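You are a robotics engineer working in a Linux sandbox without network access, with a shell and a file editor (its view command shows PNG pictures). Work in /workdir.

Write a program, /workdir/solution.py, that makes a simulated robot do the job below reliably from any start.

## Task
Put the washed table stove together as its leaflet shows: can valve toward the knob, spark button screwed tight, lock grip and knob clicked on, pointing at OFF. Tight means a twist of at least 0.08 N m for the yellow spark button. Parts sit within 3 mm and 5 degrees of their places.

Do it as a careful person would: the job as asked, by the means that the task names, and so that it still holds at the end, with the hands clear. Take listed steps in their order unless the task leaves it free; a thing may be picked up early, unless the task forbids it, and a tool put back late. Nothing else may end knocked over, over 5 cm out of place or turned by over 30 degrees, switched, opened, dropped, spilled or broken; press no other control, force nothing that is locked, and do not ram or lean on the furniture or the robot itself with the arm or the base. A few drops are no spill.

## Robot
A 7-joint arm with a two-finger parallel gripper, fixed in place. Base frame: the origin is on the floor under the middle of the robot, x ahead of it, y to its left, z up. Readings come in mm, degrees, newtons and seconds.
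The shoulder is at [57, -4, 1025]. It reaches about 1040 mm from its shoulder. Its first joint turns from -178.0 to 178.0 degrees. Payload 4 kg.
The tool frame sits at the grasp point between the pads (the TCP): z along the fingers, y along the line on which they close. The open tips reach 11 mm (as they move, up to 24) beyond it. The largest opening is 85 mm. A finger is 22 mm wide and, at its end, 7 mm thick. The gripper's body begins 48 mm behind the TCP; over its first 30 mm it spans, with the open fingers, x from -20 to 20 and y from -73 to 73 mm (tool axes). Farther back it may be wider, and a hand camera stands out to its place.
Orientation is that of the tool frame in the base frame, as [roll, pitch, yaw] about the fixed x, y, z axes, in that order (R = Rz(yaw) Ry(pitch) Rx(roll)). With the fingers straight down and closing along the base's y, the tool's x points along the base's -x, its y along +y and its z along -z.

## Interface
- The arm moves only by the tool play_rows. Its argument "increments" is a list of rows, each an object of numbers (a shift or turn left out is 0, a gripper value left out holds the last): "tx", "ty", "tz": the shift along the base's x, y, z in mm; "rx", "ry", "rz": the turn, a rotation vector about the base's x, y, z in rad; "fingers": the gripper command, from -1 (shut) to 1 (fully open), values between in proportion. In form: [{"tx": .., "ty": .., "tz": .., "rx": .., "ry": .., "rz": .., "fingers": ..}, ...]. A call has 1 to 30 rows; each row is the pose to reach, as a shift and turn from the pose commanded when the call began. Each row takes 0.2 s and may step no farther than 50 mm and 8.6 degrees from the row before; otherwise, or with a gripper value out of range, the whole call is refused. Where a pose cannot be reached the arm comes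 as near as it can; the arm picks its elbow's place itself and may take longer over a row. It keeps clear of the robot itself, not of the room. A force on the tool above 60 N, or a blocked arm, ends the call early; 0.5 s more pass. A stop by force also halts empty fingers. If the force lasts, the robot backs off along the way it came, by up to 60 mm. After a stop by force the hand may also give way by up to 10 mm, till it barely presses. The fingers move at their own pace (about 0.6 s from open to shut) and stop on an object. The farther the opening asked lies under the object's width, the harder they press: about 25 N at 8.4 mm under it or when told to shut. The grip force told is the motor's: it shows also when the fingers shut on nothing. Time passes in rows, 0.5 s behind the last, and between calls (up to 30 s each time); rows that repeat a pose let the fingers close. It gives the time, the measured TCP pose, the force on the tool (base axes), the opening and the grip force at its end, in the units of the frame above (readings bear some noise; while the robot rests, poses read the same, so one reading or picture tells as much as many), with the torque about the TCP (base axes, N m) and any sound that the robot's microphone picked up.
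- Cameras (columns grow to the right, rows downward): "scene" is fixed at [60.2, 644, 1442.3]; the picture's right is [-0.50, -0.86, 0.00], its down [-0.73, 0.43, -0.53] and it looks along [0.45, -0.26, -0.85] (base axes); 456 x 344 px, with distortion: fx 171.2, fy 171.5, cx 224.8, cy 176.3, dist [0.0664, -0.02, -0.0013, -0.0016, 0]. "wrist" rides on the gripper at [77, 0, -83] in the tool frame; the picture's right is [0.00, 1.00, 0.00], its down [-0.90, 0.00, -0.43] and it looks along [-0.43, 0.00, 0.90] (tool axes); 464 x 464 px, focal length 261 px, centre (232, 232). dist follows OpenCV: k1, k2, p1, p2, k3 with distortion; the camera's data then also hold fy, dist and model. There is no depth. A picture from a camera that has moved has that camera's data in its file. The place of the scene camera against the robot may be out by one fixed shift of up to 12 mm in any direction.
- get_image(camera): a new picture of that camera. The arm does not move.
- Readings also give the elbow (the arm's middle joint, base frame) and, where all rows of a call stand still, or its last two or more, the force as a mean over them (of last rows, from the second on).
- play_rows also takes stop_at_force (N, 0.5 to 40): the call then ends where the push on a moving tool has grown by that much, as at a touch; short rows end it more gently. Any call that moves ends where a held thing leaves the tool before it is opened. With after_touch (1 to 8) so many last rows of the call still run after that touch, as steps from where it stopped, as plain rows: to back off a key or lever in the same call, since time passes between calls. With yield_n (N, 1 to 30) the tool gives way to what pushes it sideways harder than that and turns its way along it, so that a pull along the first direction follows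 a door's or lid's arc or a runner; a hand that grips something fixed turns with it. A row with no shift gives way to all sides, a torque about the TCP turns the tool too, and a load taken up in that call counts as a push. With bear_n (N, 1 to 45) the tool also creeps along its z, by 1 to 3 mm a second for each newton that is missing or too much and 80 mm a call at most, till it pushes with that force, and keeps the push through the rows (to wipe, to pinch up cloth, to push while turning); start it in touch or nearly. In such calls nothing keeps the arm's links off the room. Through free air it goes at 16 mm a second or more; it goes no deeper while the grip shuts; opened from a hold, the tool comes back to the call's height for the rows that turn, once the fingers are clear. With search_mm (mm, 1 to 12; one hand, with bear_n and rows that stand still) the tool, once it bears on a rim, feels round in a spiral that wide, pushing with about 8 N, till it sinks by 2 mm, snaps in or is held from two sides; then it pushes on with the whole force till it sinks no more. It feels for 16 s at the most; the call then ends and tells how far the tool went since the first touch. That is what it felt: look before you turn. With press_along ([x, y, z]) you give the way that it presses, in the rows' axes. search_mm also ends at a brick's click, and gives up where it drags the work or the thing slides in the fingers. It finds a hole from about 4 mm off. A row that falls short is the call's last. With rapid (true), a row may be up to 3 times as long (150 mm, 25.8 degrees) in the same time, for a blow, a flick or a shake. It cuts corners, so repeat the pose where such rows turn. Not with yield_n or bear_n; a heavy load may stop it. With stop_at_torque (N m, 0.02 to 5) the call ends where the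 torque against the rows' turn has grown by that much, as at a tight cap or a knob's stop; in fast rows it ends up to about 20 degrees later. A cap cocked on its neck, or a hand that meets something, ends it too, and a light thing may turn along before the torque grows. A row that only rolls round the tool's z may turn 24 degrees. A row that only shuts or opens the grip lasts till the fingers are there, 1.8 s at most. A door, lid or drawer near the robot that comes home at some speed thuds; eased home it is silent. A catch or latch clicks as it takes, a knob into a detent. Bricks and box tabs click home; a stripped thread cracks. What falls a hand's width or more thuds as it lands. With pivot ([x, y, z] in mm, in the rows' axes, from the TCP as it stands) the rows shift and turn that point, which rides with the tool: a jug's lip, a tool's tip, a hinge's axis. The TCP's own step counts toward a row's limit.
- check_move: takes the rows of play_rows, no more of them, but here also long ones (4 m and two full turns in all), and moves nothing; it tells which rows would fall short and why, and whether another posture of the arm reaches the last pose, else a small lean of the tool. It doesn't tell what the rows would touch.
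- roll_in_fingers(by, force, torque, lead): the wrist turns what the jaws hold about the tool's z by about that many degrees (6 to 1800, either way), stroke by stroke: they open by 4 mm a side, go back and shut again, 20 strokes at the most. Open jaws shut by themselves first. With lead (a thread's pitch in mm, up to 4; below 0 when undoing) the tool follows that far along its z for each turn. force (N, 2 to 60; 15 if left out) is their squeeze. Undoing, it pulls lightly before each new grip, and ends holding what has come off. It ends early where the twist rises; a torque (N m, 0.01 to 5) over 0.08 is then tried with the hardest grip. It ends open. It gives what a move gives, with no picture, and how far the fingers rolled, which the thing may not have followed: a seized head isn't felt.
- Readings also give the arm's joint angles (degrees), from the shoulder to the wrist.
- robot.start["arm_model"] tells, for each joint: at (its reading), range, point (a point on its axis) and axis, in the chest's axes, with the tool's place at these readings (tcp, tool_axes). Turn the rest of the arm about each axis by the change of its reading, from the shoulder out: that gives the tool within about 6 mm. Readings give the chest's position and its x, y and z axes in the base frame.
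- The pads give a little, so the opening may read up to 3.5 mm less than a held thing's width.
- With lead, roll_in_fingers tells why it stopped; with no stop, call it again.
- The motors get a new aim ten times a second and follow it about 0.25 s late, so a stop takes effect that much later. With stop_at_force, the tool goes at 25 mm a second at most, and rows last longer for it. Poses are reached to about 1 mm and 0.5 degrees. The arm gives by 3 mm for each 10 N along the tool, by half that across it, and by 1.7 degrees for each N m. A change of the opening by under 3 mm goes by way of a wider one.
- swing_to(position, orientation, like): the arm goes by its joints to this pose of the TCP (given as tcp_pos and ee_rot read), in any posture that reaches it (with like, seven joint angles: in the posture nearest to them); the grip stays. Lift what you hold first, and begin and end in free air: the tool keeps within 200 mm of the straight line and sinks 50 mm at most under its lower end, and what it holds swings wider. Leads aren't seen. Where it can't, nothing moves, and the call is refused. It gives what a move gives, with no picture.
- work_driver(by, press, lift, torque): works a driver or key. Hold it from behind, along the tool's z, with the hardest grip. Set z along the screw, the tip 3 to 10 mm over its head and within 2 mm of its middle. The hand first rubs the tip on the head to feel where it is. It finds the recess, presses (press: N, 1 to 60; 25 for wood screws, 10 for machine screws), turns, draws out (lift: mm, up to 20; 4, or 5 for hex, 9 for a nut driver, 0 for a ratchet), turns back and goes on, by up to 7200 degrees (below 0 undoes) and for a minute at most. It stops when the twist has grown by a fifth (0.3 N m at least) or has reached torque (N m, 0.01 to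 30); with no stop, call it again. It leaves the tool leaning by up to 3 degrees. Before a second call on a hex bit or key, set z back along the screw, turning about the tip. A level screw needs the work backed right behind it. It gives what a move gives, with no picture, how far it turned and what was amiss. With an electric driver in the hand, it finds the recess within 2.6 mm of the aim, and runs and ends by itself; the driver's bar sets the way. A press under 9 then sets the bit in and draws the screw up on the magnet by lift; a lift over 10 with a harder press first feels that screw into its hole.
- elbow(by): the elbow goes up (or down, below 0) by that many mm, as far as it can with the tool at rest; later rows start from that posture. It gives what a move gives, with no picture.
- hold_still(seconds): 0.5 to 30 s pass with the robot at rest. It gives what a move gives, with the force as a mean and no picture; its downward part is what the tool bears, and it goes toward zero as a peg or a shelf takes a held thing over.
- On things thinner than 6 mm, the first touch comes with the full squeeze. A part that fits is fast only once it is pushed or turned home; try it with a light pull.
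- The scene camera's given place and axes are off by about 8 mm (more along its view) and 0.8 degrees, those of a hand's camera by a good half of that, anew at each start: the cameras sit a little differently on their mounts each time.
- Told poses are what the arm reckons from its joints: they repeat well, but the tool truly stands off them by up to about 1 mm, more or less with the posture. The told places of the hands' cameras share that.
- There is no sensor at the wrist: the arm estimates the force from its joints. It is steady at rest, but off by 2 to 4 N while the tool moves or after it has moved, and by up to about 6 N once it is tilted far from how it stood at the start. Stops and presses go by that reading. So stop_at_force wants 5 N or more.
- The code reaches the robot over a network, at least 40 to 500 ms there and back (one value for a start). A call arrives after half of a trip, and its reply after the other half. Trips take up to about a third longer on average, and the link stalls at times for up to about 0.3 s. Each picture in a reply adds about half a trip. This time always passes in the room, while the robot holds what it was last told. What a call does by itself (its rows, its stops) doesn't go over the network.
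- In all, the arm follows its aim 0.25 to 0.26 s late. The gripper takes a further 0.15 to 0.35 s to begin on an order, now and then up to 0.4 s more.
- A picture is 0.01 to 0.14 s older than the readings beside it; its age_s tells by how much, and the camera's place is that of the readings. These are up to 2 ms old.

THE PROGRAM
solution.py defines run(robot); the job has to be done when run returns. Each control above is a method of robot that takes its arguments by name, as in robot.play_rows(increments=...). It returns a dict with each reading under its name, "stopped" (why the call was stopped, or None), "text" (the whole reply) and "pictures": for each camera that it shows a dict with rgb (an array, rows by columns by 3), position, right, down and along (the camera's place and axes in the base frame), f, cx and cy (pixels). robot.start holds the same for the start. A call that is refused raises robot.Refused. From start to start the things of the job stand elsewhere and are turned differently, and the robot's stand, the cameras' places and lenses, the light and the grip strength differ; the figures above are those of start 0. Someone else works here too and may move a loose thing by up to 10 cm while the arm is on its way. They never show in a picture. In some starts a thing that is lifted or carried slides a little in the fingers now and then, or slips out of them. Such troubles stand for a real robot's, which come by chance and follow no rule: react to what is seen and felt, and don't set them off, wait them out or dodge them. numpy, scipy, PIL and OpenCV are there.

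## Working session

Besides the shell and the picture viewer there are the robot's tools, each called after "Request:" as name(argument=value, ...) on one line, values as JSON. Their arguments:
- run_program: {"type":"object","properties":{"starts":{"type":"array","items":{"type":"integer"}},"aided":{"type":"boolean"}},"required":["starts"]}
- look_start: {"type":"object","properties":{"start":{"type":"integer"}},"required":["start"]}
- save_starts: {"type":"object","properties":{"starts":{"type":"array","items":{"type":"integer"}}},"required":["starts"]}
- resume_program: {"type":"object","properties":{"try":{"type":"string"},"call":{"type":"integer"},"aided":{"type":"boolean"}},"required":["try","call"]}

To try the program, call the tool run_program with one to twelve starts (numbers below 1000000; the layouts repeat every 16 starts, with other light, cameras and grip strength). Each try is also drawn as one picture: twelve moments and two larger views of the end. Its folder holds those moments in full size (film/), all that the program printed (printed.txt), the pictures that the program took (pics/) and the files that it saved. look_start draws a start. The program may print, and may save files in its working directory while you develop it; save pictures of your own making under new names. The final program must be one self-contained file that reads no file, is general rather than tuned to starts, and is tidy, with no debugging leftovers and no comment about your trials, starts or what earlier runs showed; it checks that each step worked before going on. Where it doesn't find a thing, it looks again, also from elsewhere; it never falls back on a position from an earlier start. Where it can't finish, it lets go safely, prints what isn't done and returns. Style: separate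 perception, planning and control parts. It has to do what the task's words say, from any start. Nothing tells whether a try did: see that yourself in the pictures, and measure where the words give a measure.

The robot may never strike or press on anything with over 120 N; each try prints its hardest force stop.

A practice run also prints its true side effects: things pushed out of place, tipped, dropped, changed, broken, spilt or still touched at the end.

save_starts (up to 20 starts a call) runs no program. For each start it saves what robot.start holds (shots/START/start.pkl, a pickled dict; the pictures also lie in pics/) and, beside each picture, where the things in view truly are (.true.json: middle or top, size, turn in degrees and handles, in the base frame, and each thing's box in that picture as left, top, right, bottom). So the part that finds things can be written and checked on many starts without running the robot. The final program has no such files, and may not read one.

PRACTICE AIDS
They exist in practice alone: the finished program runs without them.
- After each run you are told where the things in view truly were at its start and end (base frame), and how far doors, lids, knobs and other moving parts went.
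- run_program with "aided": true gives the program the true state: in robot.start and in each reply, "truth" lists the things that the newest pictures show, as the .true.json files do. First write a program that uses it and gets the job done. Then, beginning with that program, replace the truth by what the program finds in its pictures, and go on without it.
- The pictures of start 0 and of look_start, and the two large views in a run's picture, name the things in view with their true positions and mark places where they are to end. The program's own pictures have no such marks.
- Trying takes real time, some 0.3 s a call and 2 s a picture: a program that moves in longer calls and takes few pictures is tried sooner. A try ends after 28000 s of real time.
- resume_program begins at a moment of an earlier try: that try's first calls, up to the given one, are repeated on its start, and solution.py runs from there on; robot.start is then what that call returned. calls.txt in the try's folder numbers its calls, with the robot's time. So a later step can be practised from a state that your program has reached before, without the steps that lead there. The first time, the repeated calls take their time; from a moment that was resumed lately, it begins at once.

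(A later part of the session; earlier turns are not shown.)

```bash
cd /workdir && cat src/d_find.py
```

```text
class Chart:
    """What several pictures agree on in level layers over a rectangle of the table: edges and colours."""
    CELL, LAYER = 3.0, 3.0

    def __init__(self, views, frame, half_x, half_y):
        self.views, self.layers = views, {}
        self.size = np.array([int(2 * half_x / self.CELL), int(2 * half_y / self.CELL)])
        self.corner = frame @ shift(-half_x, -half_y)

    def warp(self, view, image, level, fineness, border=cv2.BORDER_CONSTANT):
        """The image of a view, laid on a layer with so many samples along a cell."""
        seen, step = inverse(view.camera) @ self.corner @ shift(z=level * self.LAYER), self.CELL / fineness
        seen = seen @ shift((step - self.CELL) / 2, (step - self.CELL) / 2)
        lens = np.array([[view.focal, 0, view.centre[0]], [0, view.focal, view.centre[1]], [0, 0, 1]])
        return cv2.warpPerspective(image, lens @ (seen[:3, [0, 1, 3]] * [step, step, 1]), tuple(self.size * fineness),
                                   flags=cv2.INTER_LINEAR | cv2.WARP_INVERSE_MAP, borderMode=border)

    def weights(self, level):
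        """How much each view counts in each cell: the more, the finer it shows the cell."""
        if ("weights", level) not in self.layers:
            columns, rows = np.meshgrid(*(np.arange(count, dtype=np.float32) * self.CELL for count in self.size))
            weights = []
            for view in self.views:
                seen = (inverse(view.camera) @ self.corner @ shift(z=level * self.LAYER)).astype(np.float32)
                x, y, z = inverse(seen)[:3, 3].astype(np.float32)
                ahead = seen[2, 0] * columns + seen[2, 1] * rows + seen[2, 3] > 30
                steepness = z * z / ((columns - x) ** 2 + (rows - y) ** 2 + z * z)
                weights.append(self.warp(view, view.open_area(), level, 1) * ahead * steepness ** 1.5)
            total = sum(weights) + 0.15
            self.layers["weights", level] = [weight / total for weight in weights]
        return self.layers["weights", level]

    def edges(self, level):
        """The strength of edges times the cosine and the sine of twice the angle of their normals."""
        if ("edges", level) not in self.layers:
            total = np.zeros((2, *self.size[::-1]), np.float32)
            for view, weight in zip(self.views, self.weights(level // 4 * 4 + 2)):
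                rows, columns = np.flatnonzero(weight.any(axis=1)), np.flatnonzero(weight.any(axis=0))
                if not len(rows):
                    continue
                rows, columns = slice(rows[0], rows[-1] + 1), slice(columns[0], columns[-1] + 1)
                image = self.warp(view, view.colour, level, 2, cv2.BORDER_REPLICATE)
                image = image[2 * rows.start:2 * rows.stop, 2 * columns.start:2 * columns.stop]
                dx, dy = (cv2.Sobel(image, -1, 1 - k, k, scale=1 / 8) for k in (0, 1))
                xx, yy, xy = (cv2.transform(a * b, np.full((1, 3), 1 / 3)) for a, b in ((dx, dx), (dy, dy), (dx, dy)))
                strength = xx + yy + 5.0 ** 2
                for layer, part in zip(total, (xx - yy, 2 * xy)):
                    small = cv2.resize(part / strength, weight[rows, columns].shape[::-1], interpolation=cv2.INTER_AREA)
                    layer[rows, columns] += small * weight[rows, columns]
            self.layers["edges", level] = total
        return self.layers["edges", level]

    def tint(self, name, level):
        if (name, level) not in self.layers:
            self.layers[name, level] = sum(self.warp(view, view.tint(name), level, 1) * weight
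                                           for view, weight in zip(self.views, self.weights(level // 4 * 4 + 2)))
        return self.layers[name, level]

    def gather(self, terms):
        """For each cell the sum of weight times layer at so far from the cell, over (layer, offset, weight)."""
        total = np.zeros(self.size[::-1], np.float32)
        width, height = self.size
        for layer, (x, y), weight in terms:
            x, y = int(round(x / self.CELL)), int(round(y / self.CELL))
            if abs(x) < width and abs(y) < height:
                part = total[max(-y, 0):height - max(y, 0), max(-x, 0):width - max(x, 0)]
                cv2.scaleAdd(layer[max(y, 0):height + min(y, 0), max(x, 0):width + min(x, 0)], float(weight), part, part)
        return total

    @staticmethod
    def template(kind, rest):
        """Edge points of a resting thing, their directions and how well they show from above."""
        eyes = carry(inverse(rest), np.r_[circle(170, 350, 6), [[0, 0, 350]]])
        points, tangents = kind.shape.edges_from(eyes[-1])
        shown = np.mean([~kind.shape.hides(eye, points) for eye in eyes], axis=0)
        points, tangents = carry(rest, points), tangents @ rest[:3, :3].T
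        chosen = np.flatnonzero((shown > 0.3) & (np.abs(tangents[:, 2]) < 0.85))
        chosen = chosen[np.linspace(0, len(chosen) - 1, min(len(chosen), 150)).astype(int)]
        directions = np.arctan2(tangents[chosen, 1], tangents[chosen, 0])
        alike = np.cos(directions[:, None] - directions) ** 8 @ shown[chosen]
        weights = shown[chosen] / alike
        return points[chosen], directions, weights / weights.sum()

    def search(self, kind, rest, count):
        """The likeliest places of a kind of thing in this rest, as (score, pose)."""
        points, directions, weights = self.template(kind, rest)
        marks = carry(rest, kind.marks[:12])
        period = kind.period if tilt_of(rest) < 1 else 360
        steps = max(1, int(np.radians(period) * np.linalg.norm(points[:, :2], axis=1).max() / 4))
        best, best_yaw = np.zeros((2, *self.size[::-1]), np.float32)
        for yaw in np.arange(steps) * period / steps:
            terms = []
            for point, direction, weight in zip(carry(turn(z=yaw), points), directions + np.radians(yaw), weights):
                cosine, sine = self.edges(int(round(point[2] / self.LAYER)))
                terms += [(cosine, point[:2], -weight * np.cos(2 * direction)),
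                          (sine, point[:2], -weight * np.sin(2 * direction))]
            colour = self.gather((self.tint(kind.tint, int(mark[2] / self.LAYER) // 2 * 2 + 1), mark[:2], 1 / len(marks))
                                 for mark in carry(turn(z=yaw), marks))
            score = self.gather(terms) * np.minimum(colour / kind.cover, 1)
            best_yaw[score > best], best = yaw, np.maximum(best, score)
        rows, columns = np.nonzero((best == ndimage.maximum_filter(best, 5)) & (best > 0.02))
        order = np.argsort(-best[rows, columns])[:count]
        return [(best[row, column], self.corner @ flat(column * self.CELL, row * self.CELL, 0, best_yaw[row, column]) @ rest)
                for row, column in zip(rows[order], columns[order])]


def likeness(kind, pose, views, hiders, counts):
    """From 0 to 1, how well the edges and the colour in the views bear out a thing at this pose."""
    marks, colours = carry(pose, kind.marks), []
    for view in views:
        pixels = view.project(marks)
        shown = view.inside(pixels) & (sample(view.open_area(), pixels[None])[0] > 0.9)
        for shape, place in hiders:
            shown &= ~shape.hides(carry(inverse(place), view.camera[:3, 3]), carry(inverse(place), marks))
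        colours.extend(sample(view.tint(kind.tint), pixels[None])[0][shown])
    edges = counts[:, 1].sum() / (counts[:, 0].sum() + 10)
    return edges * min(1.0, (np.sum(colours) / kind.cover + 1) / (len(colours) + 1))


def settle(kind, pose, views, hiders, reach, spread=(4, 4, 0, 0, 0, 6)):
    """Fits a thing near this pose, its middle shifted and turned by about spread; returns its pose and its likeness."""
    spread, middle = np.array(spread, float), shift(*carry(pose, kind.middle))
    if not kind.period and tilt_of(pose) < 10:
        spread[5] = 0

    def moved(numbers):
        return middle @ twist(numbers) @ inverse(middle) @ pose

    numbers, _, counts = fit_edges([(view, kind.shape, hiders + view.load) for view in views],
                                   lambda numbers: [(view.camera, moved(numbers)) for view in views], spread, reach)
    return moved(numbers), likeness(kind, moved(numbers), views, hiders, counts)


def settle_in_hand(kind, held, touch, view, hiders, reach, spread):
    """Fits a held part, given in the tool frame, that may have slid or swung about its touch with the pads."""
    touch = shift(*touch)

    def moved(numbers):
        return touch @ twist(numbers) @ inverse(touch) @ held

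    numbers, _, counts = fit_edges([(view, kind.shape, hiders)], lambda numbers: [(view.camera, view.tool @ moved(numbers))],
                                   spread, reach)
    return moved(numbers), counts[:, 1].sum() / (counts[:, 0].sum() + 10)


def pointed(pose, views):
    """The pose of the knob, turned so that its x lies along the white pointer."""
    spokes = np.stack([circle(radius, 18.5, 120) for radius in (6, 8, 10, 12, 14)])
    light = sum(sample(view.colour.min(axis=2), view.project(carry(pose, spokes))).mean(axis=0) for view in views)
    ridge = light - np.maximum(np.roll(light, 9), np.roll(light, -9))
    return pose @ turn(z=3.0 * ndimage.uniform_filter1d(ridge, 5, mode="wrap").argmax())


def best_views(views, point, count):
    """The views that show this point largest."""
    showing = []
    for view in views:
        pixel = view.project(point)
        if view.inside(pixel, 8) and view.open_area()[int(pixel[1]), int(pixel[0])]:
            showing.append((np.linalg.norm(view.camera[:3, 3] - point), len(showing), view))
    return [view for _, _, view in sorted(showing)[:count]]


def reddest_place(view, height):
    """Where on a level plane the view shows the most red within the size of the stove, or None."""
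    chart = Chart([view], shift(z=height), 1100, 1100)
    red = cv2.blur(chart.tint("red", 0), (60, 60))
    row, column = np.unravel_index(red.argmax(), red.shape)
    return carry(chart.corner, [column * chart.CELL, row * chart.CELL, 0]) if red.max() > 0.12 else None


def find_case(view, near):
    """The pose of the stove's case in one view, on a table of only roughly known height, or None."""
    chart = Chart([view], shift(*near), 270, 270)
    found = [pair for level in range(-30, 31, 15) for pair in chart.search(CASE, shift(z=level), 1)]
    for _, rough in sorted(found, key=lambda pair: -pair[0])[:3]:
        fits = [settle(CASE, rough @ flat(0, 0, z, yaw), [view], [], 6, (6, 6, 10, 0.6, 0.6, 2))
                for z in (-7, 0, 7) for yaw in (-1, 0, 1)]
        pose, like = max(fits, key=lambda fit: fit[1])
        if like > 0.55:
            return pose
    return None


def calibrate(views, case):
    """The camera's true place against its told one and the pose of the case, or None if the views disagree."""
    spread = [15, 15, 15, 0, 0, 2, 4, 4, 8, 0.6, 0.6, 0.6] + [0.3] * 3 * len(views)
    numbers, case = np.zeros(len(spread)), flat(*case[:3, 3], yaw_of(case))
    for count in range(1, len(views) + 1):
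        def place(numbers):
            mount, pose = twist(numbers[6:12]), case @ twist(numbers[:6])
            return [(shift(*numbers[12 + 3 * k:15 + 3 * k]) @ view.told @ mount, pose)
                    for k, view in enumerate(views[:count])]

        for reach in (18, 4):
            numbers, _, counts = fit_edges([(view, CASE.shape, []) for view in views[:count]], place, spread, reach, numbers)
    if (counts[:, 1] < 0.5 * counts[:, 0]).any():
        return None
    return twist(numbers[6:12]), case @ twist(numbers[:6])


class Thing:
    def __init__(self, kind, pose):
        self.kind, self.pose, self.fitted = kind, pose, False

    @property
    def middle(self):
        return carry(self.pose, self.kind.middle)


class Load:
    """A thing in the hand: its pose in the tool frame, followed from the picture taken as it was gripped."""
    CREEP, SLIDE = (0.15, 0.05, 0.08, 0.1, 0.4, 0.1), (3, 0.3, 3, 0.5, 8, 0.5)

    def __init__(self, thing, touch, view):
        self.thing, self.touch, self.held = thing, touch, inverse(view.tool) @ thing.pose
        self.bias = inverse(self.held) @ settle_in_hand(thing.kind, self.held, touch, view, [], 3, self.CREEP)[0]

    def follow(self, view, hiders):
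        """Returns whether the view shows the thing in the hand."""
        kind, last = self.thing.kind, self.held @ self.bias
        pose, like = settle_in_hand(kind, last, self.touch, view, hiders, 6, self.CREEP)
        far, far_like = settle_in_hand(kind, last, self.touch, view, hiders, 12, self.SLIDE)
        if far_like > like + 0.1:
            pose, like = far, far_like
        print("   slid", twist_of(shift(*-self.touch) @ pose @ inverse(last) @ shift(*self.touch)), round(like, 2), round(far_like, 2))
        if like > 0.3:
            self.held = pose @ inverse(self.bias)
        return like > 0.3


class World:
    """Where the stove and the parts are, and what else stands on the table."""
    SLICE = 45.0

    def __init__(self, mount, case):
        self.mount, self.case, self.things = mount, Thing(CASE, case), []
        self.case.fitted, self.table = True, case[2, 3]
        self.corner, self.room, self.ground = np.eye(4), None, None
        self.load = None

    def adopt(self, view):
        view.camera = view.told @ self.mount
        view.load = [(self.load.thing.kind.shape, view.tool @ self.load.held)] if self.load else []
        return view

    def all_but(self, *things):
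        things += (self.load.thing,) if self.load else ()
        return [thing for thing in [self.case] + self.things if thing not in things]

    def riders(self, thing):
        return [other for other in self.things if other.fitted] if thing is self.case else []

    def hiders(self, point, *without):
        return [(thing.kind.shape, thing.pose) for thing in self.all_but(*without)
                if np.linalg.norm((thing.middle - point)[:2]) < thing.kind.radius + 170]

    def on_table(self, x, y, yaw=0.0):
        return flat(x, y, self.table, yaw)

    def place(self, thing, pose):
        """Notes the new pose of a thing; what is fitted to the case goes with the case."""
        for rider in self.riders(thing):
            rider.pose = pose @ inverse(thing.pose) @ rider.pose
        thing.pose = pose

    def taken(self, kind, pose, *without):
        """Whether another thing is already where this one would be."""
        inner = carry(pose, kind.filling)
        return any((shape.distance(carry(inverse(place), inner)) < 1.0).mean() > 0.15
                   for shape, place in self.hiders(carry(pose, kind.middle), *without))

    def candidates(self, kind, chart, rests, count, *without):
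        """Places where the chart and its views bear out this kind of thing, as (merit, pose)."""
        found = sorted((pair for rest in rests for pair in chart.search(kind, rest, count)), key=lambda pair: -pair[0])
        for score, pose in found[:2 * count]:
            views = best_views(chart.views, carry(pose, kind.middle), 4)
            if score > 0.12 and views and not self.taken(kind, pose, *without):
                hiders = self.hiders(pose[:3, 3], *without)
                if kind is KNOB and tilt_of(pose) < 10:
                    pose = pointed(settle(kind, pose, views, hiders, 3)[0], views)
                pose, like = settle(kind, pose, views, hiders, 3)
                if like > 0.42 and score * like > kind.merit:
                    yield score * like, pose

    def missing(self):
        return [kind for kind, count in LOOSE.items() if sum(thing.kind is kind for thing in self.things) < count]

    def take_stock(self, views):
        """Finds the things that are still missing, the clearest first."""
        chart = Chart(views, self.case.pose @ shift(50, -50), 640, 360)
        found = [(merit, kind, pose) for kind in self.missing()
                 for merit, pose in self.candidates(kind, chart, kind.rests, LOOSE[kind] + 3)]
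        for _, kind, pose in sorted(found, key=lambda entry: -entry[0]):
            if kind in self.missing() and not self.taken(kind, pose):
                self.things.append(Thing(kind, pose))

    def shown(self, thing, view):
        """How many edge points of a thing the view should show."""
        hiders = self.hiders(thing.middle, thing) + view.load
        return len(Trace(view, view.camera, thing.kind.shape, thing.pose, hiders, 1).points)

    def refit(self, thing, views, reach=8, spread=(4, 4, 0, 0, 0, 4), trust=1.0):
        """Follows a thing that is about where it was; returns whether the views show it there."""
        pose, like = settle(thing.kind, thing.pose, views, self.hiders(thing.middle, thing), reach, spread)
        if like > 0.45:
            self.place(thing, blend(thing.pose, pose, trust))
        return like > 0.45

    def recover(self, thing, views, near, span):
        """Searches the table round a point for a thing that has moved; returns whether it is found."""
        chart = Chart(views, self.on_table(*near[:2]), span + thing.kind.radius, span + thing.kind.radius)
        found = list(self.candidates(thing.kind, chart, thing.kind.rests, 4, thing, *self.riders(thing)))
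        if found:
            self.place(thing, max(found, key=lambda pair: pair[0])[1])
        return bool(found)

    def map_obstacles(self, views):
        """Marks, slice by slice above the table, what no view shows as bare table or as a known thing."""
        chart = Chart(views, self.case.pose @ shift(50, -50), 700, 450)
        bare = [view.bare() for view in views]
        known = [np.maximum(mask, cv2.dilate(np.float32(np.max([view.silhouette(thing.kind.shape, thing.pose)
                 for thing in self.all_but()], axis=0)), np.ones((15, 15)))) for view, mask in zip(views, bare)]

        def share(masks, height):
            level = int(height / chart.LAYER)
            weights = chart.weights(level)
            seen = sum(weights)
            return sum(chart.warp(view, mask, level, 1) * weight
                       for view, mask, weight in zip(views, masks, weights)) / (seen + 1e-6), seen > 0.2

        labels = ndimage.label(ndimage.binary_opening(share(known, 0)[0] > 0.5, iterations=3))[0]
        large = np.flatnonzero(np.bincount(labels.ravel())[1:] * chart.CELL ** 2 > 250 ** 2) + 1
        filled = np.zeros(labels.shape, np.uint8)
        if len(large):
            cv2.fillConvexPoly(filled, cv2.convexHull(np.argwhere(np.isin(labels, large))[:, ::-1].astype(np.int32)), 1)
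        filled, slices = filled > 0, []
        for height in self.SLICE * np.arange(1, 4):
            free, seen = share(known, height)
            filled = filled & (free < 0.25) & (seen | bool(slices))
            solid = ndimage.binary_opening(ndimage.binary_closing(filled, iterations=2), iterations=4)
            solid[0, 0] = True
            slices.append((ndimage.distance_transform_edt(~solid) - ndimage.distance_transform_edt(solid)) * chart.CELL)
        self.corner, self.room = chart.corner, np.array(slices)
        self.ground = ConvexHull(np.concatenate([carry(thing.pose, thing.kind.corners)[:, :2]
                                                 for thing in self.all_but()])).equations

    def room_for(self, points):
        """How far the points keep from the obstacles; below zero if they reach into one."""
        x, y, z = carry(inverse(self.corner), points).T
        index = np.array([z / self.SLICE - 1, y / Chart.CELL, x / Chart.CELL]).astype(int)
        index = np.clip(index, 0, np.array(self.room.shape)[:, None] - 1)
        return np.maximum(self.room[tuple(index)], z - 200).min()
```

```bash
cd /workdir && cat src/e_arm.py src/f_plan.py
```

```text
# ======================================================================================
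# Planning
# ======================================================================================

DOWN = turn(y=180)


def tool_pose(reading):
    pose = shift(*reading["tcp_pos"])
    pose[:3, :3] = Rotation.from_euler("xyz", reading["ee_rot"], degrees=True).as_matrix()
    return pose


class Arm:
    """The arm's kinematics with its elbow upright."""

    def __init__(self, start):
        model = start["arm_model"]
        points = np.array(model["point"]) @ np.array(start["chest axes"]) + start["chest position"]
        tcp = np.array(model["tcp"]) @ np.array(start["chest axes"]) + start["chest position"]
        self.shoulder = np.r_[points[0, :2], points[1, 2]]
        self.upper, self.fore = np.linalg.norm(points[3] - points[1]), np.linalg.norm(points[5] - points[3])
        self.hand = np.linalg.norm(tcp - points[5])
        self.longest, self.shortest = self.upper + self.fore - 7, 262.0
        self.camera = inverse(tool_pose(start)) @ View(start["pictures"]["wrist"], tool_pose(start), 85).told

    def wrist(self, tool):
        return tool[:3, 3] - self.hand * tool[:3, 2] - self.shoulder

    def joints(self, tool):
        wrist = self.wrist(tool)
        cosine = (wrist @ wrist - self.upper ** 2 - self.fore ** 2) / (2 * self.upper * self.fore)
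        elbow = np.arccos(np.clip(cosine, -1, 1))
        lift = np.arctan2(np.hypot(*wrist[:2]), wrist[2]) - np.arctan2(self.fore * np.sin(elbow),
                                                                       self.upper + self.fore * np.cos(elbow))
        base, lift, elbow = np.degrees([np.arctan2(wrist[1], wrist[0]), lift, elbow])
        rest = turn(y=-lift - elbow) @ turn(z=-base) @ tool @ turn(z=180)
        fifth, seventh = -np.degrees(np.arctan2([rest[1, 2], rest[2, 1]], [rest[0, 2], -rest[2, 0]]))
        return np.array([base, lift, 0.0, elbow, fifth, tilt_of(rest), seventh])

    @staticmethod
    def orientation(joints):
        return (turn(z=joints[0]) @ turn(y=joints[1] + joints[3]) @ turn(z=-joints[4]) @ turn(y=joints[5])
                @ turn(z=180 - joints[6]))

    def strain(self, tool):
        """How near to its limits the arm is in this pose: 0 at ease, infinite out of reach."""
        length = np.linalg.norm(self.wrist(tool))
        if not self.shortest - 0.5 <= length <= self.longest + 0.5:
            return np.inf
        joints = self.joints(tool)
        room = np.array([(self.longest - length) / 35, (length - self.shortest) / 30, (125 - abs(joints[4])) / 40,
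                         (joints[5] - 14) / 18, (113 - joints[5]) / 10, (168 - abs(joints[6])) / 30])
        return np.inf if room.min() < -0.03 else float((np.maximum(1 - room, 0) ** 2).sum())

    def within_reach(self, tool):
        """The pose, moved level toward or away from the shoulder as far as the arm's length demands."""
        wrist = self.wrist(tool)
        length = np.clip(np.linalg.norm(wrist), self.shortest + 2, self.longest - 2)
        level = np.sqrt(max(length ** 2 - wrist[2] ** 2, 1.0))
        return shift(*(unit(wrist[:2]) * level - wrist[:2])) @ tool

    def bearing(self, point):
        return np.degrees(np.arctan2(*(point[:2] - self.shoulder[:2])[::-1]))

    def viewpoint(self, target, distance, side=0, roll=0):
        """An easy pose that aims the hand's camera at a point, leaning sideways and rolled by so much."""
        def aimed(lean):
            tool = turn(z=self.bearing(target)) @ turn(x=side) @ turn(y=-lean) @ turn(z=180 + roll) @ DOWN
            camera = tool @ self.camera
            return self.within_reach(shift(*(target - distance * camera[:3, 2] - camera[:3, 3])) @ tool)

        leans = (0, 5, 10, 15, 20, 25, 30, 35) if roll else (25, 20, 15, 10, 30, 35, 40, 45, 5, 0)
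        return min(map(aimed, leans), key=lambda tool: round(self.strain(tool), 1))


def between(a, b, step=40.0, turn_step=7.5):
    """Poses on the straight way from a to b, without a."""
    count = max(1, int(np.ceil(max(gap(a, b) / step, angle_between(a, b) / turn_step))))
    return [blend(a, b, share) for share in np.arange(1, count + 1) / count]


def crossing(arm, start, goal, height):
    """Poses from above the start to above the goal, on which the wrist turns the way that its joints allow."""
    first, last = (arm.within_reach(shift(z=max(height - end[2, 3], 0)) @ end) for end in (start, goal))
    joints = arm.joints(first), arm.joints(last)
    count = int(max(gap(first, last) / 38, np.abs(joints[1] - joints[0]).max() / 7)) + 1
    return [first] + [arm.within_reach(shift(*(first[:3, 3] * (1 - k) + last[:3, 3] * k))
                                       @ arm.orientation(joints[0] * (1 - k) + joints[1] * k))
                      for k in np.arange(1, count) / count] + [last]


def through(corners):
    """Rows along straight ways from each pose to the next, that come to rest at the last."""
    return [pose for a, b in zip(corners, corners[1:]) for pose in between(a, b, 42.0, 8.2)] + corners[-1:]


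Grip = namedtuple("Grip", "tool touch width wide loose cost")
Grip.__doc__ = """The tool and the middle of its touch in the part's frame, the part's width there, the openings for
coming to the part and for leaving it, and how poor a grip it is."""
Seat = namedtuple("Seat", "host pose entry drops room cost", defaults=((0,), 4.0, 0.0))
Seat.__doc__ = """A part's pose in the frame of the thing that bears it, how far it sinks into that place, the heights
from which it may be let go where the fingers cannot follow it, and the most room that they can have there."""
Plan = namedtuple("Plan", "cost thing grip seat drop")


def pinches(point, headings, tilts, width, cost=0.0, wide=None, corner=0.0):
    """Grips whose finger tips reach a point of the part. At heading 0 they close along the part's y.

    A tilted tip brings its lower corner to the point, if that is to lie so far off the tip's middle.
    """
    for heading, flip, tilt in itertools.product(headings, (0, 180), tilts):
        tips = flat(*point, heading + flip) @ DOWN @ turn(y=tilt) @ shift(x=corner * np.clip(tilt / 20, -1, 1))
        yield Grip(tips @ shift(z=-tip_reach(width)), np.add(point, (0, 0, 5)), width, wide or min(width + 18, 85),
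                   min(width + 5, 85), cost + (tilt / 40) ** 2)


def spread_of(most, step=5):
    return range(-most, most + 1, step)


def grips_for(kind):
    all_round = range(0, 180, 15)
    if kind is PAN:
        yield from pinches((0, 0, PAN_FLOOR + 1.2), all_round, spread_of(45), 79, corner=8)
    elif kind is HEAD:
        yield from pinches((0, 0, 19), range(0, 180, 10), spread_of(65), 53.5)
    elif kind is CAP:
        yield from pinches((0, 0, 7.5), all_round, spread_of(35), 51.5, corner=8)
    elif kind is RING:
        for heading in range(0, 360, 15):
            for height, cost in ((15, 0.0), (18, 0.6)):
                point = carry(turn(z=heading), (0, 42, height))
                yield from pinches(point, [heading], spread_of(30), 2.6, cost, wide=22)
    elif kind is SUPPORT:
        yield from pinches((11, 0, 28), [0], spread_of(50), 11.5)
    elif kind is CRADLE:
        for side, (height, cost) in itertools.product((-1, 1), ((8, 0.0), (12, 0.5))):
            yield from pinches((side * 28, 0, height), [0], spread_of(30), 76, cost)
            for end in (-32, 32):
                yield from pinches((side * 28, end, height), [0], spread_of(30), 12, cost + 0.5)
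    elif kind is CAN:
        for heading, lean, height in itertools.product(range(0, 360, 15), (50, 55, 60, 65, 70), (70, 80)):
            for flip in (0, 180):
                tips = flat(0, 0, height, heading) @ DOWN @ turn(y=lean) @ turn(z=flip) @ shift(z=7)
                yield Grip(tips @ shift(z=-tip_reach(65)), np.array([0, 0, height]), 65, 85, 70, 0.03 * (height - 70))
    elif kind is COVER:
        yield from pinches((0, 0, 31), [90], spread_of(50), 12, corner=10)
        yield from pinches((0, 0, 32), [0], spread_of(50), 50, 0.7, corner=6)
    elif kind is BATTERY:
        yield from pinches((0, 0, 40), all_round, spread_of(40), 14, corner=6)
    elif kind is BUTTON:
        yield from pinches((0, 0, 14), all_round, [0], 27.6)
    elif kind is LOCK:
        yield from pinches((0, 0, 8), all_round, spread_of(30), 19.6, corner=6)
    elif kind is KNOB:
        yield from pinches((0, 0, 4), all_round, spread_of(30), 34, corner=6)


def seats_for(kind, world):
    """The places where the leaflet has this kind of part, in all the turns that are as good as each other."""
    def host(wanted):
        return next(thing for thing in world.things if thing.kind is wanted)

    case, any_way = world.case, [turn(z=yaw) for yaw in range(0, 360, 15)]
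    if kind is PAN:
        return [Seat(case, flat(*BURNER_AT, DECK, yaw), 16) for yaw in (0, 90, 180, 270)]
    if kind is HEAD:
        return [Seat(case, shift(*BURNER_AT, DECK) @ way, 16) for way in any_way]
    if kind is CAP:
        return [Seat(host(HEAD), shift(z=28) @ way, 6, room=0.5) for way in any_way]
    if kind is RING:
        return [Seat(host(PAN), shift(z=PAN_FLOOR) @ way, 6, (0, 2, 4), 0.5) for way in any_way]
    if kind is SUPPORT:
        return [Seat(host(PAN), turn(z=yaw) @ shift(67.0, 0, PAN_FLOOR), 12) for yaw in (45, 135, 225, 315)]
    if kind is CRADLE:
        return [Seat(case, flat(*BAY_AT, BAY_FLOOR, yaw), 55, (0, 4, 8, 12)) for yaw in (0, 180)]
    if kind is CAN:
        lying_in_bay = shift(*BAY_AT, 45.1) @ turn(x=90) @ shift(z=-64.8)
        return [Seat(case, lying_in_bay @ way, 52, (0, 4, 7, 10), 1.0) for way in any_way]
    if kind is COVER:
        return [Seat(case, flat(*BAY_AT, DECK, yaw), 22) for yaw in (0, 180)]
    if kind is BATTERY:
        return [Seat(case, shift(*TUBE_AT, 30.5) @ way, 38, (0, 2, 4), 2.0) for way in any_way]
    if kind is BUTTON:
        return [Seat(case, shift(*TUBE_AT, 58.5) @ way, 23) for way in any_way]
    if kind is LOCK:
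        return [Seat(case, shift(*LOCK_AT, 58.5) @ way, 12) for way in any_way]
    return [Seat(case, flat(*KNOB_AT, 58.5, -90), 12)]


def seated(seat, drop=0.0):
    """The pose of a part in its seat, or so far above it."""
    return shift(z=drop) @ (seat.host.pose @ seat.pose if seat.host else seat.pose)


class Planner:
    """Chooses grips and ways that the arm can reach and that keep clear of everything on the table."""

    def __init__(self, arm, world):
        self.arm, self.world = arm, world

    @staticmethod
    def apart(shape, points, pose, things):
        """How far a shape, with these points on it, keeps from the things."""
        least, placed = 50.0, carry(pose, points)
        for thing in things:
            near = placed[np.linalg.norm(placed - thing.middle, axis=1) < thing.kind.radius + least]
            if len(near):
                least = min(least, thing.kind.shape.distance(carry(inverse(thing.pose), near)).min(),
                            shape.distance(carry(inverse(pose) @ thing.pose, thing.kind.shape.points)).min())
        return least

    def clearance(self, tool, opening, things):
        return self.apart(*hand_bulk(round(opening)), tool, things)

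    @staticmethod
    def risk(clearance, least, ample):
        return np.inf if clearance < least else 3 * max(0.0, (ample - clearance) / (ample - least)) ** 2

    def strain(self, tool, rise):
        return max(self.arm.strain(tool), self.arm.strain(shift(z=rise) @ tool))

    def pick_risk(self, thing, grip):
        tool, world = thing.pose @ grip.tool, self.world
        if carry(tool, hand_bulk(round(grip.width))[1])[:, 2].min() < world.table + 1.0:
            return np.inf
        room = world.room_for(carry(tool, hand_bulk(round(grip.wide))[1]))
        return (self.risk(self.clearance(tool, grip.wide, [thing]), 0.2, 1.0) + 0.15 * max(0.0, 15 - room)
                + self.risk(self.clearance(tool, grip.wide, world.all_but(thing)), 1.0, 8.0))

    def place_risk(self, thing, plan):
        tool, others = seated(plan.seat, plan.drop) @ plan.grip.tool, self.world.all_but(thing)
        least = min(self.clearance(tool, opening, others) for opening in (plan.grip.width, plan.grip.loose))
        return self.risk(least, min(0.0, plan.seat.room - 1.5), plan.seat.room)

    def choose(self, thing, seats, most=9.0):
        """The cheapest way to grip a thing and bring it to one of the seats, or None. Dear checks come last."""
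        def picked(plan):
            yield plan._replace(cost=plan.cost + self.pick_risk(thing, plan.grip))

        def reached(plan):
            for seat in seats:
                tool = seated(seat) @ plan.grip.tool
                key = (plan.grip.width, *np.rint(tool[:3] * [20, 20, 20, 0.5] + 0.123).ravel())
                if tool[2, 2] < -0.4 and key not in tried:
                    tried.add(key)
                    cost = plan.cost + seat.cost + self.strain(tool, seat.entry + 20)
                    yield from (plan._replace(cost=cost + 0.08 * drop, seat=seat, drop=drop) for drop in seat.drops)

        def placed(plan):
            yield plan._replace(cost=plan.cost + self.place_risk(thing, plan))

        stages, order, tried = (picked, reached, placed), itertools.count(), set()
        heap = [(grip.cost + self.strain(tool, 50), next(order), 0, grip) for grip in grips_for(thing.kind)
                for tool in [thing.pose @ grip.tool] if tool[2, 2] < -0.3]
        heap = sorted((cost, k, 0, Plan(cost, thing, grip, None, 0)) for cost, k, _, grip in heap if cost < most)
        while heap:
            _, _, stage, plan = heapq.heappop(heap)
            if stage == len(stages):
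                return plan
            for better in stages[stage](plan):
                if better.cost < most:
                    heapq.heappush(heap, (better.cost, next(order), stage + 1, better))
        return None

    def spare_spots(self, thing):
        """Free places on the table, those first where the arm is most at ease."""
        world, spots = self.world, []
        for x, y in itertools.product(range(-300, 401, 35), range(-250, 1, 25)):
            spot = world.on_table(*carry(world.case.pose, (x, y, 0))[:2], self.arm.bearing(thing.middle))
            around = carry(spot, circle(thing.kind.radius, 10, 24))
            room = min(other.kind.shape.distance(carry(inverse(other.pose), np.r_[around, spot[None, :3, 3]])).min()
                       for other in world.all_but(thing))
            on_ground = (world.ground @ [*spot[:2, 3], 1]).max() < -0.5 * thing.kind.radius
            if on_ground and min(room, world.room_for(around)) > 8:
                far = abs(np.linalg.norm(spot[:2, 3] - self.arm.shoulder[:2]) - 500)
                spots.append((far / 100 + self.risk(room, 0, 70), len(spots), spot))
        return [spot for _, _, spot in sorted(spots)]

    def detour(self, thing, seats):
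        """The cheapest way to stand a thing on the table so that a new grip can bring it to a seat, or None."""
        pose, stands, onward = thing.pose, [], {}
        for spot in self.spare_spots(thing)[:1]:
            for yaw in range(0, 360, 30):
                thing.pose, alike = spot @ turn(z=yaw), yaw % (thing.kind.period or 1)
                if alike not in onward:
                    onward[alike] = self.choose(thing, seats, 6.0)
                if onward[alike]:
                    stands.append(Seat(None, thing.pose, 0, cost=onward[alike].cost + 2.5))
        thing.pose = pose
        return self.choose(thing, stands, 14.0)

    def next_move(self, kind):
        """The best plan that brings a part of this kind to its seat, or nearer to it; None if there is none."""
        world = self.world
        seats = seats_for(kind, world)
        if kind is SUPPORT:
            free = [seat for seat in seats if not any(thing.fitted and gap(thing.pose, seated(seat)) < 10
                                                      for thing in world.things)]
            seats = [max(free, key=lambda seat: np.linalg.norm(seated(seat)[:3, 3] - self.arm.shoulder))]
        things = [thing for thing in world.things if thing.kind is kind and not thing.fitted]
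        plans = [plan for plan in (self.choose(thing, seats) for thing in things) if plan]
        if min((plan.cost for plan in plans), default=np.inf) > 3.0:
            plans += [plan for plan in (self.detour(thing, seats) for thing in things) if plan]
        return min(plans, key=lambda plan: plan.cost, default=None)

    def floor(self):
        """The height above which the hand passes over all parts, wherever they may have been put meanwhile."""
        return max(carry(thing.pose, thing.kind.corners)[:, 2].max() for thing in self.world.all_but()) + 15

    def route(self, start, goal, points, floor):
        """Rows up, across and down on which these points in the tool frame keep above the floor and off obstacles."""
        height = min(start[2, 3], goal[2, 3])
        for _ in range(8):
            across = crossing(self.arm, start, goal, height)
            swept = np.concatenate([carry(pose, points) for pose in across])
            short = max(floor - swept[:, 2].min(), 25 * (self.world.room_for(swept) < 8))
            if short < 2:
                break
            height = max(height, min(pose[2, 3] for pose in across)) + short
        return through([start] + across + [goal])
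```

```bash
cd /workdir && cat src/g_hand.py src/h_job.py src/z_debug.py
```

```text
# ======================================================================================
# Control
# ======================================================================================

class Trouble(Exception):
    """A step did not go as planned."""


class Hand:
    """Moves the tool through poses and keeps the newest readings."""

    def __init__(self, robot):
        self.robot, self.reading, self.sounds = robot, robot.start, []

    @property
    def pose(self):
        return tool_pose(self.reading)

    @property
    def opening(self):
        return self.reading["width"]

    @property
    def force(self):
        return np.array(self.reading["wrist_force"], float)

    def call(self, control, **arguments):
        """Uses a control of the robot; returns why the robot stopped, or None."""
        self.reading = getattr(self.robot, control)(**arguments)
        self.sounds += str(self.reading.get("heard", "")).replace(",", " ").split()
        return self.reading["stopped"]

    def play(self, poses, opening=None, **options):
        """Plays the poses as rows; returns why the robot stopped, or None."""
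        origin = self.pose
        for first in range(0, len(poses), 30):
            rows = []
            for pose in poses[first:first + 30]:
                change = np.r_[pose[:3, 3] - origin[:3, 3], np.radians(rotation_vector(pose @ inverse(origin)))]
                rows.append(dict(zip(("tx", "ty", "tz", "rx", "ry", "rz"), change.tolist())))
                if opening is not None:
                    rows[-1]["fingers"] = float(np.clip(opening / 42.5 - 1, -1, 1))
            stopped = self.call("play_rows", increments=rows, **options)
            origin = poses[first + len(rows) - 1]
            if stopped or (first + 30 < len(poses) and gap(self.pose, origin) > 8):
                return stopped or "a row fell short"
        return None

    def move(self, goal, step=25.0, opening=None):
        stopped = self.play(between(self.pose, goal, step) + [goal], opening)
        if stopped:
            raise Trouble(stopped)

    def feel(self, goal, step, force=8.0):
        """Sinks slowly to the goal from right above it, or to a touch; returns why the robot stopped, or None."""
        start = shift(z=self.pose[2, 3] - goal[2, 3]) @ goal
        return self.play(between(start, goal, step), stop_at_force=force)

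    def fingers(self, opening):
        self.play([self.pose] * 3, opening)

    def swing(self, goal, joints):
        angles = Rotation.from_matrix(goal[:3, :3]).as_euler("xyz", degrees=True)
        return self.call("swing_to", position=goal[:3, 3].tolist(), orientation=angles.tolist(), like=joints.tolist())

    def view(self, camera="wrist"):
        return View(self.robot.get_image(camera=camera)["pictures"][camera], self.pose, self.opening)


TABLE_GUESS = 740.0
SURVEY = [(220, -20), (470, -20), (470, -210), (220, -210), (-50, -210), (-320, -210), (-320, -20)]
HOPS = [(0, 0), (1.2, 0), (-1.2, 0), (0, 1.1), (0, -1.1), (1.2, 1.1), (-1.2, -1.1), (1.2, -1.1), (-1.2, 1.1), (2.4, 0), (-2.4, 0),
        (0, 2.2), (0, -2.2)]
STEPS = [PAN, HEAD, CAP, RING, SUPPORT, SUPPORT, SUPPORT, SUPPORT, CRADLE, CAN, COVER, BATTERY, BUTTON, LOCK, KNOB]


class Job:
    def __init__(self, robot):
        self.hand, self.arm = Hand(robot), Arm(robot.start)
        self.world = self.planner = None

    def glide(self, goal):
        self.hand.play(through([self.hand.pose] + crossing(self.arm, self.hand.pose, goal, 0)[1:]))

    def find_stove(self):
        near = reddest_place(self.hand.view("scene"), TABLE_GUESS + 60)
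        first = self.arm.viewpoint(near - [0, 0, 60], 370)
        self.hand.swing(first, self.arm.joints(first))
        views = [self.hand.view()]
        near = reddest_place(views[0], TABLE_GUESS + 60)
        case = find_case(views[0], near - [0, 0, 60])
        for distance, side, roll in ((300, 30, 0), (230, 0, 100), (230, 0, -100), (300, -30, 0)):
            self.glide(self.arm.viewpoint(carry(case, (0, -20, 60)), distance, side, roll))
            views.append(self.hand.view())
        self.world = World(*calibrate(views, case))
        self.planner = Planner(self.arm, self.world)
        return [self.world.adopt(view) for view in views]

    def survey(self):
        views = self.find_stove()
        for x, y in SURVEY:
            self.glide(self.arm.viewpoint(carry(self.world.case.pose, (x, y, 0)), 370))
            views.append(self.look())
        self.world.take_stock(views)
        self.world.map_obstacles(views)

    def look(self):
        return self.world.adopt(self.hand.view())

    def bulk(self, opening):
        points, load = hand_bulk(round(opening))[1], self.world.load
        return np.r_[points, carry(load.held, load.thing.kind.corners)] if load else points

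    def straighten(self, drift=20):
        if abs(wrap(self.hand.reading["joint angles"][2])) > drift:
            self.hand.swing(self.hand.pose, self.arm.joints(self.hand.pose))

    def travel(self, goal, opening=None):
        hand, points = self.hand, self.bulk(max(self.hand.opening, opening or 0))
        for drift in (20, 0, 0):
            self.straighten(drift)
            stopped = hand.play(self.planner.route(hand.pose, goal, points, self.planner.floor()), opening)
            if stopped:
                raise Trouble(stopped)
            if gap(hand.pose, goal) < 8 and angle_between(hand.pose, goal) < 3:
                return self.straighten()
        raise Trouble("the arm fell short")

    def above(self, tool, opening):
        lowest = carry(tool, self.bulk(opening))[:, 2].min()
        return self.arm.within_reach(shift(z=max(self.planner.floor() - lowest, 0)) @ tool)

    def rise(self):
        hand = self.hand
        first, last = shift(z=15) @ hand.pose, self.above(hand.pose, hand.opening)
        stopped = hand.play(between(hand.pose, first, 4) + (through([first, last]) if last[2, 3] > first[2, 3] else []))
        if stopped:
            raise Trouble(stopped)

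    def look_round(self, point, distance=300):
        views = []
        for side in (-22, 22):
            self.travel(self.above(self.arm.viewpoint(point, distance, side), 85), None if self.world.load else 85)
            views.append(self.look())
        return views

    def pick(self, plan):
        hand, world, thing, grip = self.hand, self.world, plan.thing, plan.grip
        self.travel(self.above(thing.pose @ grip.tool, grip.wide), grip.wide)
        for height in (12, 6):
            if not world.refit(thing, [self.look()]):
                self.rise()
                found = world.recover(thing, self.look_round(thing.middle), thing.middle, 130)
                print("   RECOVER", found, thing.middle)
                if not found:
                    raise Trouble("not found")
                return False
            tool = thing.pose @ grip.tool
            top = carry(thing.pose, thing.kind.corners)[:, 2].max()
            lowest = carry(tool, (0, 0, tip_reach(grip.wide)))[2] - 11 * np.hypot(*tool[:2, 2])
            hand.move(shift(z=top + height - lowest) @ tool)
        if hand.feel(tool, 4):
            raise Trouble("the fingers met something")
        hand.fingers(0)
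        view = self.look()
        world.refit(thing, [view], 5, (0.3, 0.3, 0.02, 0.1, 0.1, 0.5))
        world.load = Load(thing, carry(inverse(grip.tool), grip.touch), view)
        print("   held off", twist_of(world.load.held @ grip.tool))
        self.rise()
        return True

    def look_at_load(self):
        world, view = self.world, self.look()
        world.load.follow(view, world.hiders(self.hand.pose[:3, 3]))
        return world.adopt(view)

    def sight_seat(self, seat, views, anchor):
        world = self.world
        world.place(world.case, anchor)
        shown = sum(world.shown(world.case, view) for view in views)
        print("   shown", shown)
        if shown > 150:
            world.refit(world.case, views, 5, (0.3, 0.3, 0, 0, 0, 0.1))
        else:
            world.refit(world.case, views, 0, (0.1, 0.1, 0, 0, 0, 0.03))
        if seat.host is not world.case:
            world.refit(seat.host, views, 3, (0.3, 0.3, 0, 0, 0, 0.2), 0.4)

    def put(self, plan):
        hand, world, seat, thing, load = self.hand, self.world, plan.seat, plan.thing, self.world.load

        def tool_at(height, aside=(0, 0)):
            tool = seated(seat, height) @ inverse(load.held)
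            across = unit(tool[:3, 1] * [1, 1, 0])
            return shift(*(aside[0] * np.cross([0, 0, 1], across) + aside[1] * across)) @ tool

        self.travel(self.above(tool_at(seat.entry + 15), hand.opening))
        views, anchor = [], world.case.pose
        for height in (seat.entry + 12, seat.entry + 4):
            views.append(self.look_at_load())
            if seat.host:
                self.sight_seat(seat, views, anchor)
            hand.move(tool_at(height))
        depth = plan.drop or (-6 if thing.kind in (LOCK, KNOB) else -2)
        hand.sounds.clear()
        for aside in HOPS:
            if any(aside):
                raised = shift(z=tool_at(seat.entry + 8)[2, 3] - hand.pose[2, 3]) @ hand.pose
                hand.play(between(hand.pose, raised, 10) + between(raised, tool_at(seat.entry + 4, aside), 2))
            stopped = hand.feel(tool_at(depth, aside), 1.5)
            self.look_at_load()
            corners = carry(hand.pose @ load.held, thing.kind.corners) - carry(seated(seat, plan.drop), thing.kind.corners)
            print("   HOP", aside, bool(stopped), twist_of(inverse(seated(seat, plan.drop)) @ hand.pose @ load.held), corners[:, 2].max().round(1))
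            if corners[:, 2].max() < (8.5 if thing.kind is BUTTON else 3.5):
                break
        else:
            raise Trouble("it does not go in")
        if thing.kind is BUTTON:
            self.screw(plan)
        hand.fingers(plan.grip.loose)
        thing.pose, thing.fitted, world.load = seated(seat), seat.host is not None, None
        self.rise()
        hand.fingers(85)
        view = self.look()
        world.place(world.case, anchor)
        world.refit(world.case, [view], 5, (0.5, 0.5, 0, 0, 0, 0.2), 0.5)
        world.refit(thing, [view], 6, (0.5, 0.5, 0.15, 0.3, 0.3, 1) if seat.host else (2, 2, 0, 0, 0, 3))
        print("   rests", twist_of(inverse(seated(seat)) @ thing.pose), np.round(thing.kind.astray(thing.pose, seated(seat)), 1), hand.sounds)

    def screw(self, plan):
        hand = self.hand
        for tips in (81, 79.5, 78.5, 78.5):
            hand.fingers(plan.grip.loose + 4)
            hand.move(shift(z=self.world.table + tips + tip_reach(plan.grip.width) - hand.pose[2, 3]) @ hand.pose)
            stopped = hand.call("roll_in_fingers", by=800, force=25, torque=0.15, lead=1.5)
            if stopped and hand.reading["fingers rolled"] < 60:
                return

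    def step(self, kind):
        for _ in range(5):
            plan = self.planner.next_move(kind)
            print("PLAN", kind.name, round(plan.cost, 2), "tilt", round(tilt_of(plan.thing.pose @ plan.grip.tool @ DOWN)),
                  "width", plan.grip.width, "drop", plan.drop, "" if plan.seat.host else "DETOUR")
            if self.pick(plan):
                self.put(plan)
            if plan.thing.fitted:
                return


# ---------------------------------------------------------------- development only
import pickle, time, traceback, base64, zlib
np.set_printoptions(precision=1, suppress=True, linewidth=220)
KEY={'pan':PAN,'burner head':HEAD,'burner cap':CAP,'wind ring':RING,'pot support':SUPPORT,'cradle':CRADLE,'gas can':CAN,'can cover':COVER,'battery':BATTERY,'spark':BUTTON,'lock grip':LOCK,'gas knob':KNOB,'stove case':CASE,'drying':STAND}
KINDS={k.name:k for k in KEY.values()}
LOG=dict(calls=0,shots=[],truth=None,job=None,tag='')
def twist_of(p): return np.r_[p[:3,3],rotation_vector(p)]
def state(job):
    w=job.world
    if w is None: return None
    return dict(mount=w.mount,case=w.case.pose,table=w.table,things=[(t.kind.name,t.pose,t.fitted) for t in w.things],
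                load=w.things.index(w.load.thing) if w.load else None,held=w.load.held if w.load else None)
_call=Hand.call
def call(self,control,**a):
    r=_call(self,control,**a); LOG['calls']+=1; d=self.reading
    extra={k:v for k,v in d.items() if k not in('t','tcp_pos','ee_rot','wrist_force','moment','width','finger_force','joint angles','elbow',"joints allow a turn about the tool's z of",'stopped','text','pictures','truth','chest position','chest axes','mean force')}
    print(f" #{LOG['calls']} {control[:5]}{len(a.get('increments',[])) or ''} t={d['t']:.0f} z={d['tcp_pos'][2]:.1f} F={np.array(d['wrist_force'])} w={d['width']}/{d['finger_force']} q3={d['joint angles'][2]:.0f}",(r or '')[:60],{k:str(v)[:300] for k,v in extra.items() if k[:7]!='stopped'} or '')
    return r
Hand.call=call
def view(self,camera='wrist'):
    L=self.robot.get_image(camera=camera); LOG['calls']+=1; pic=L['pictures'][camera]; LOG['truth']=L.get('truth')
    LOG['shots'].append(dict(pic,tag=f"#{LOG['calls']} {LOG['tag']}",truth=L.get('truth'),state=state(LOG['job']),**{k:self.reading[k] for k in('tcp_pos','ee_rot','width','joint angles')}))
    print(f" #{LOG['calls']} pic {len(LOG['shots'])-1}")
    return View(pic,self.pose,self.opening)
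Hand.view=view
def truth_of(thing):
    c=[t for t in LOG['truth'] or [] for k,K in KEY.items() if k in t['name'] and K is thing.kind]
    return min(c,key=lambda t:np.linalg.norm(thing.middle-t['centre'])) if c else None
_refit=World.refit
def refit(self,thing,views,*a,**k):
    global settle
    old=thing.pose; keep=settle; got=[]
    def spy(*a,**k): r=keep(*a,**k); got.append(r[1]); return r
    settle=spy; r=_refit(self,thing,views,*a,**k); settle=keep; t=truth_of(thing)
    print('   refit',thing.kind.name,r,round(got[-1],2),twist_of(inverse(old)@thing.pose),*(('err',thing.middle-t['centre'],'tilt',t['tilt']) if t else ()))
    return r
World.refit=refit
RESUME=None
FIRST,LAST=0,15
OUT=[]
_print=print
def print(*a,**k):
    if 'file' in k: return
    OUT.append(' '.join(map(str,a)))
def run(robot):
    try: run1(robot)
    finally:
        open('log.txt','w').write('\n'.join(OUT)+'\n')
def run1(robot):
    states={}; t0=time.process_time()
    if RESUME:
        s=pickle.loads(zlib.decompress(base64.b64decode(RESUME))); job=Job.__new__(Job); job.hand=Hand(robot); job.arm=Arm.__new__(Arm); job.arm.__dict__.update(s['arm'])
        w=job.world=World(s['mount'],s['case']); w.table=s['table']; w.corner,w.room=s['corner'],s['room'].astype(float); LOG['calls']=s['calls']
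        for k,p,f in s['things']: w.things.append(Thing(KINDS[k],p)); w.things[-1].fitted=f
        job.planner=Planner(job.arm,w); w.ground=s['ground'] if 'ground' in s else ConvexHull(np.concatenate([carry(t.pose,t.kind.corners)[:,:2] for t in w.all_but()])).equations
    else: job=Job(robot)
    LOG['job']=job
    try:
        if not RESUME:
            job.survey(); w=job.world
            print('mount',twist_of(w.mount),'case',twist_of(w.case.pose),'missing',[k.name for k in w.missing()])
        for i in range(FIRST,LAST):
            states[i]=dict(state(job),calls=LOG['calls'],arm=job.arm.__dict__,ground=job.world.ground,corner=job.world.corner,room=np.clip(job.world.room,-100,100).astype(np.int8))
            LOG['tag']=STEPS[i].name; print('STEP',i,'calls',LOG['calls']); job.step(STEPS[i])
    except Exception:
        print(traceback.format_exc()); _print('EXC',LOG['tag'],traceback.format_exc().strip().split('\n')[-1][:200])
        try:
            LOG['tag']='post'; p=job.hand.pose[:3,3].copy(); job.look(); job.hand.view('scene'); job.rise(); job.look_round(np.r_[p[:2],760])
        except Exception: print(traceback.format_exc()); _print('EXC',LOG['tag'],traceback.format_exc().strip().split('\n')[-1][:200])
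    print('cpu',time.process_time()-t0)
    pickle.dump(LOG['shots'],open('shots.pkl','wb')); pickle.dump(states,open('states.pkl','wb'))
```

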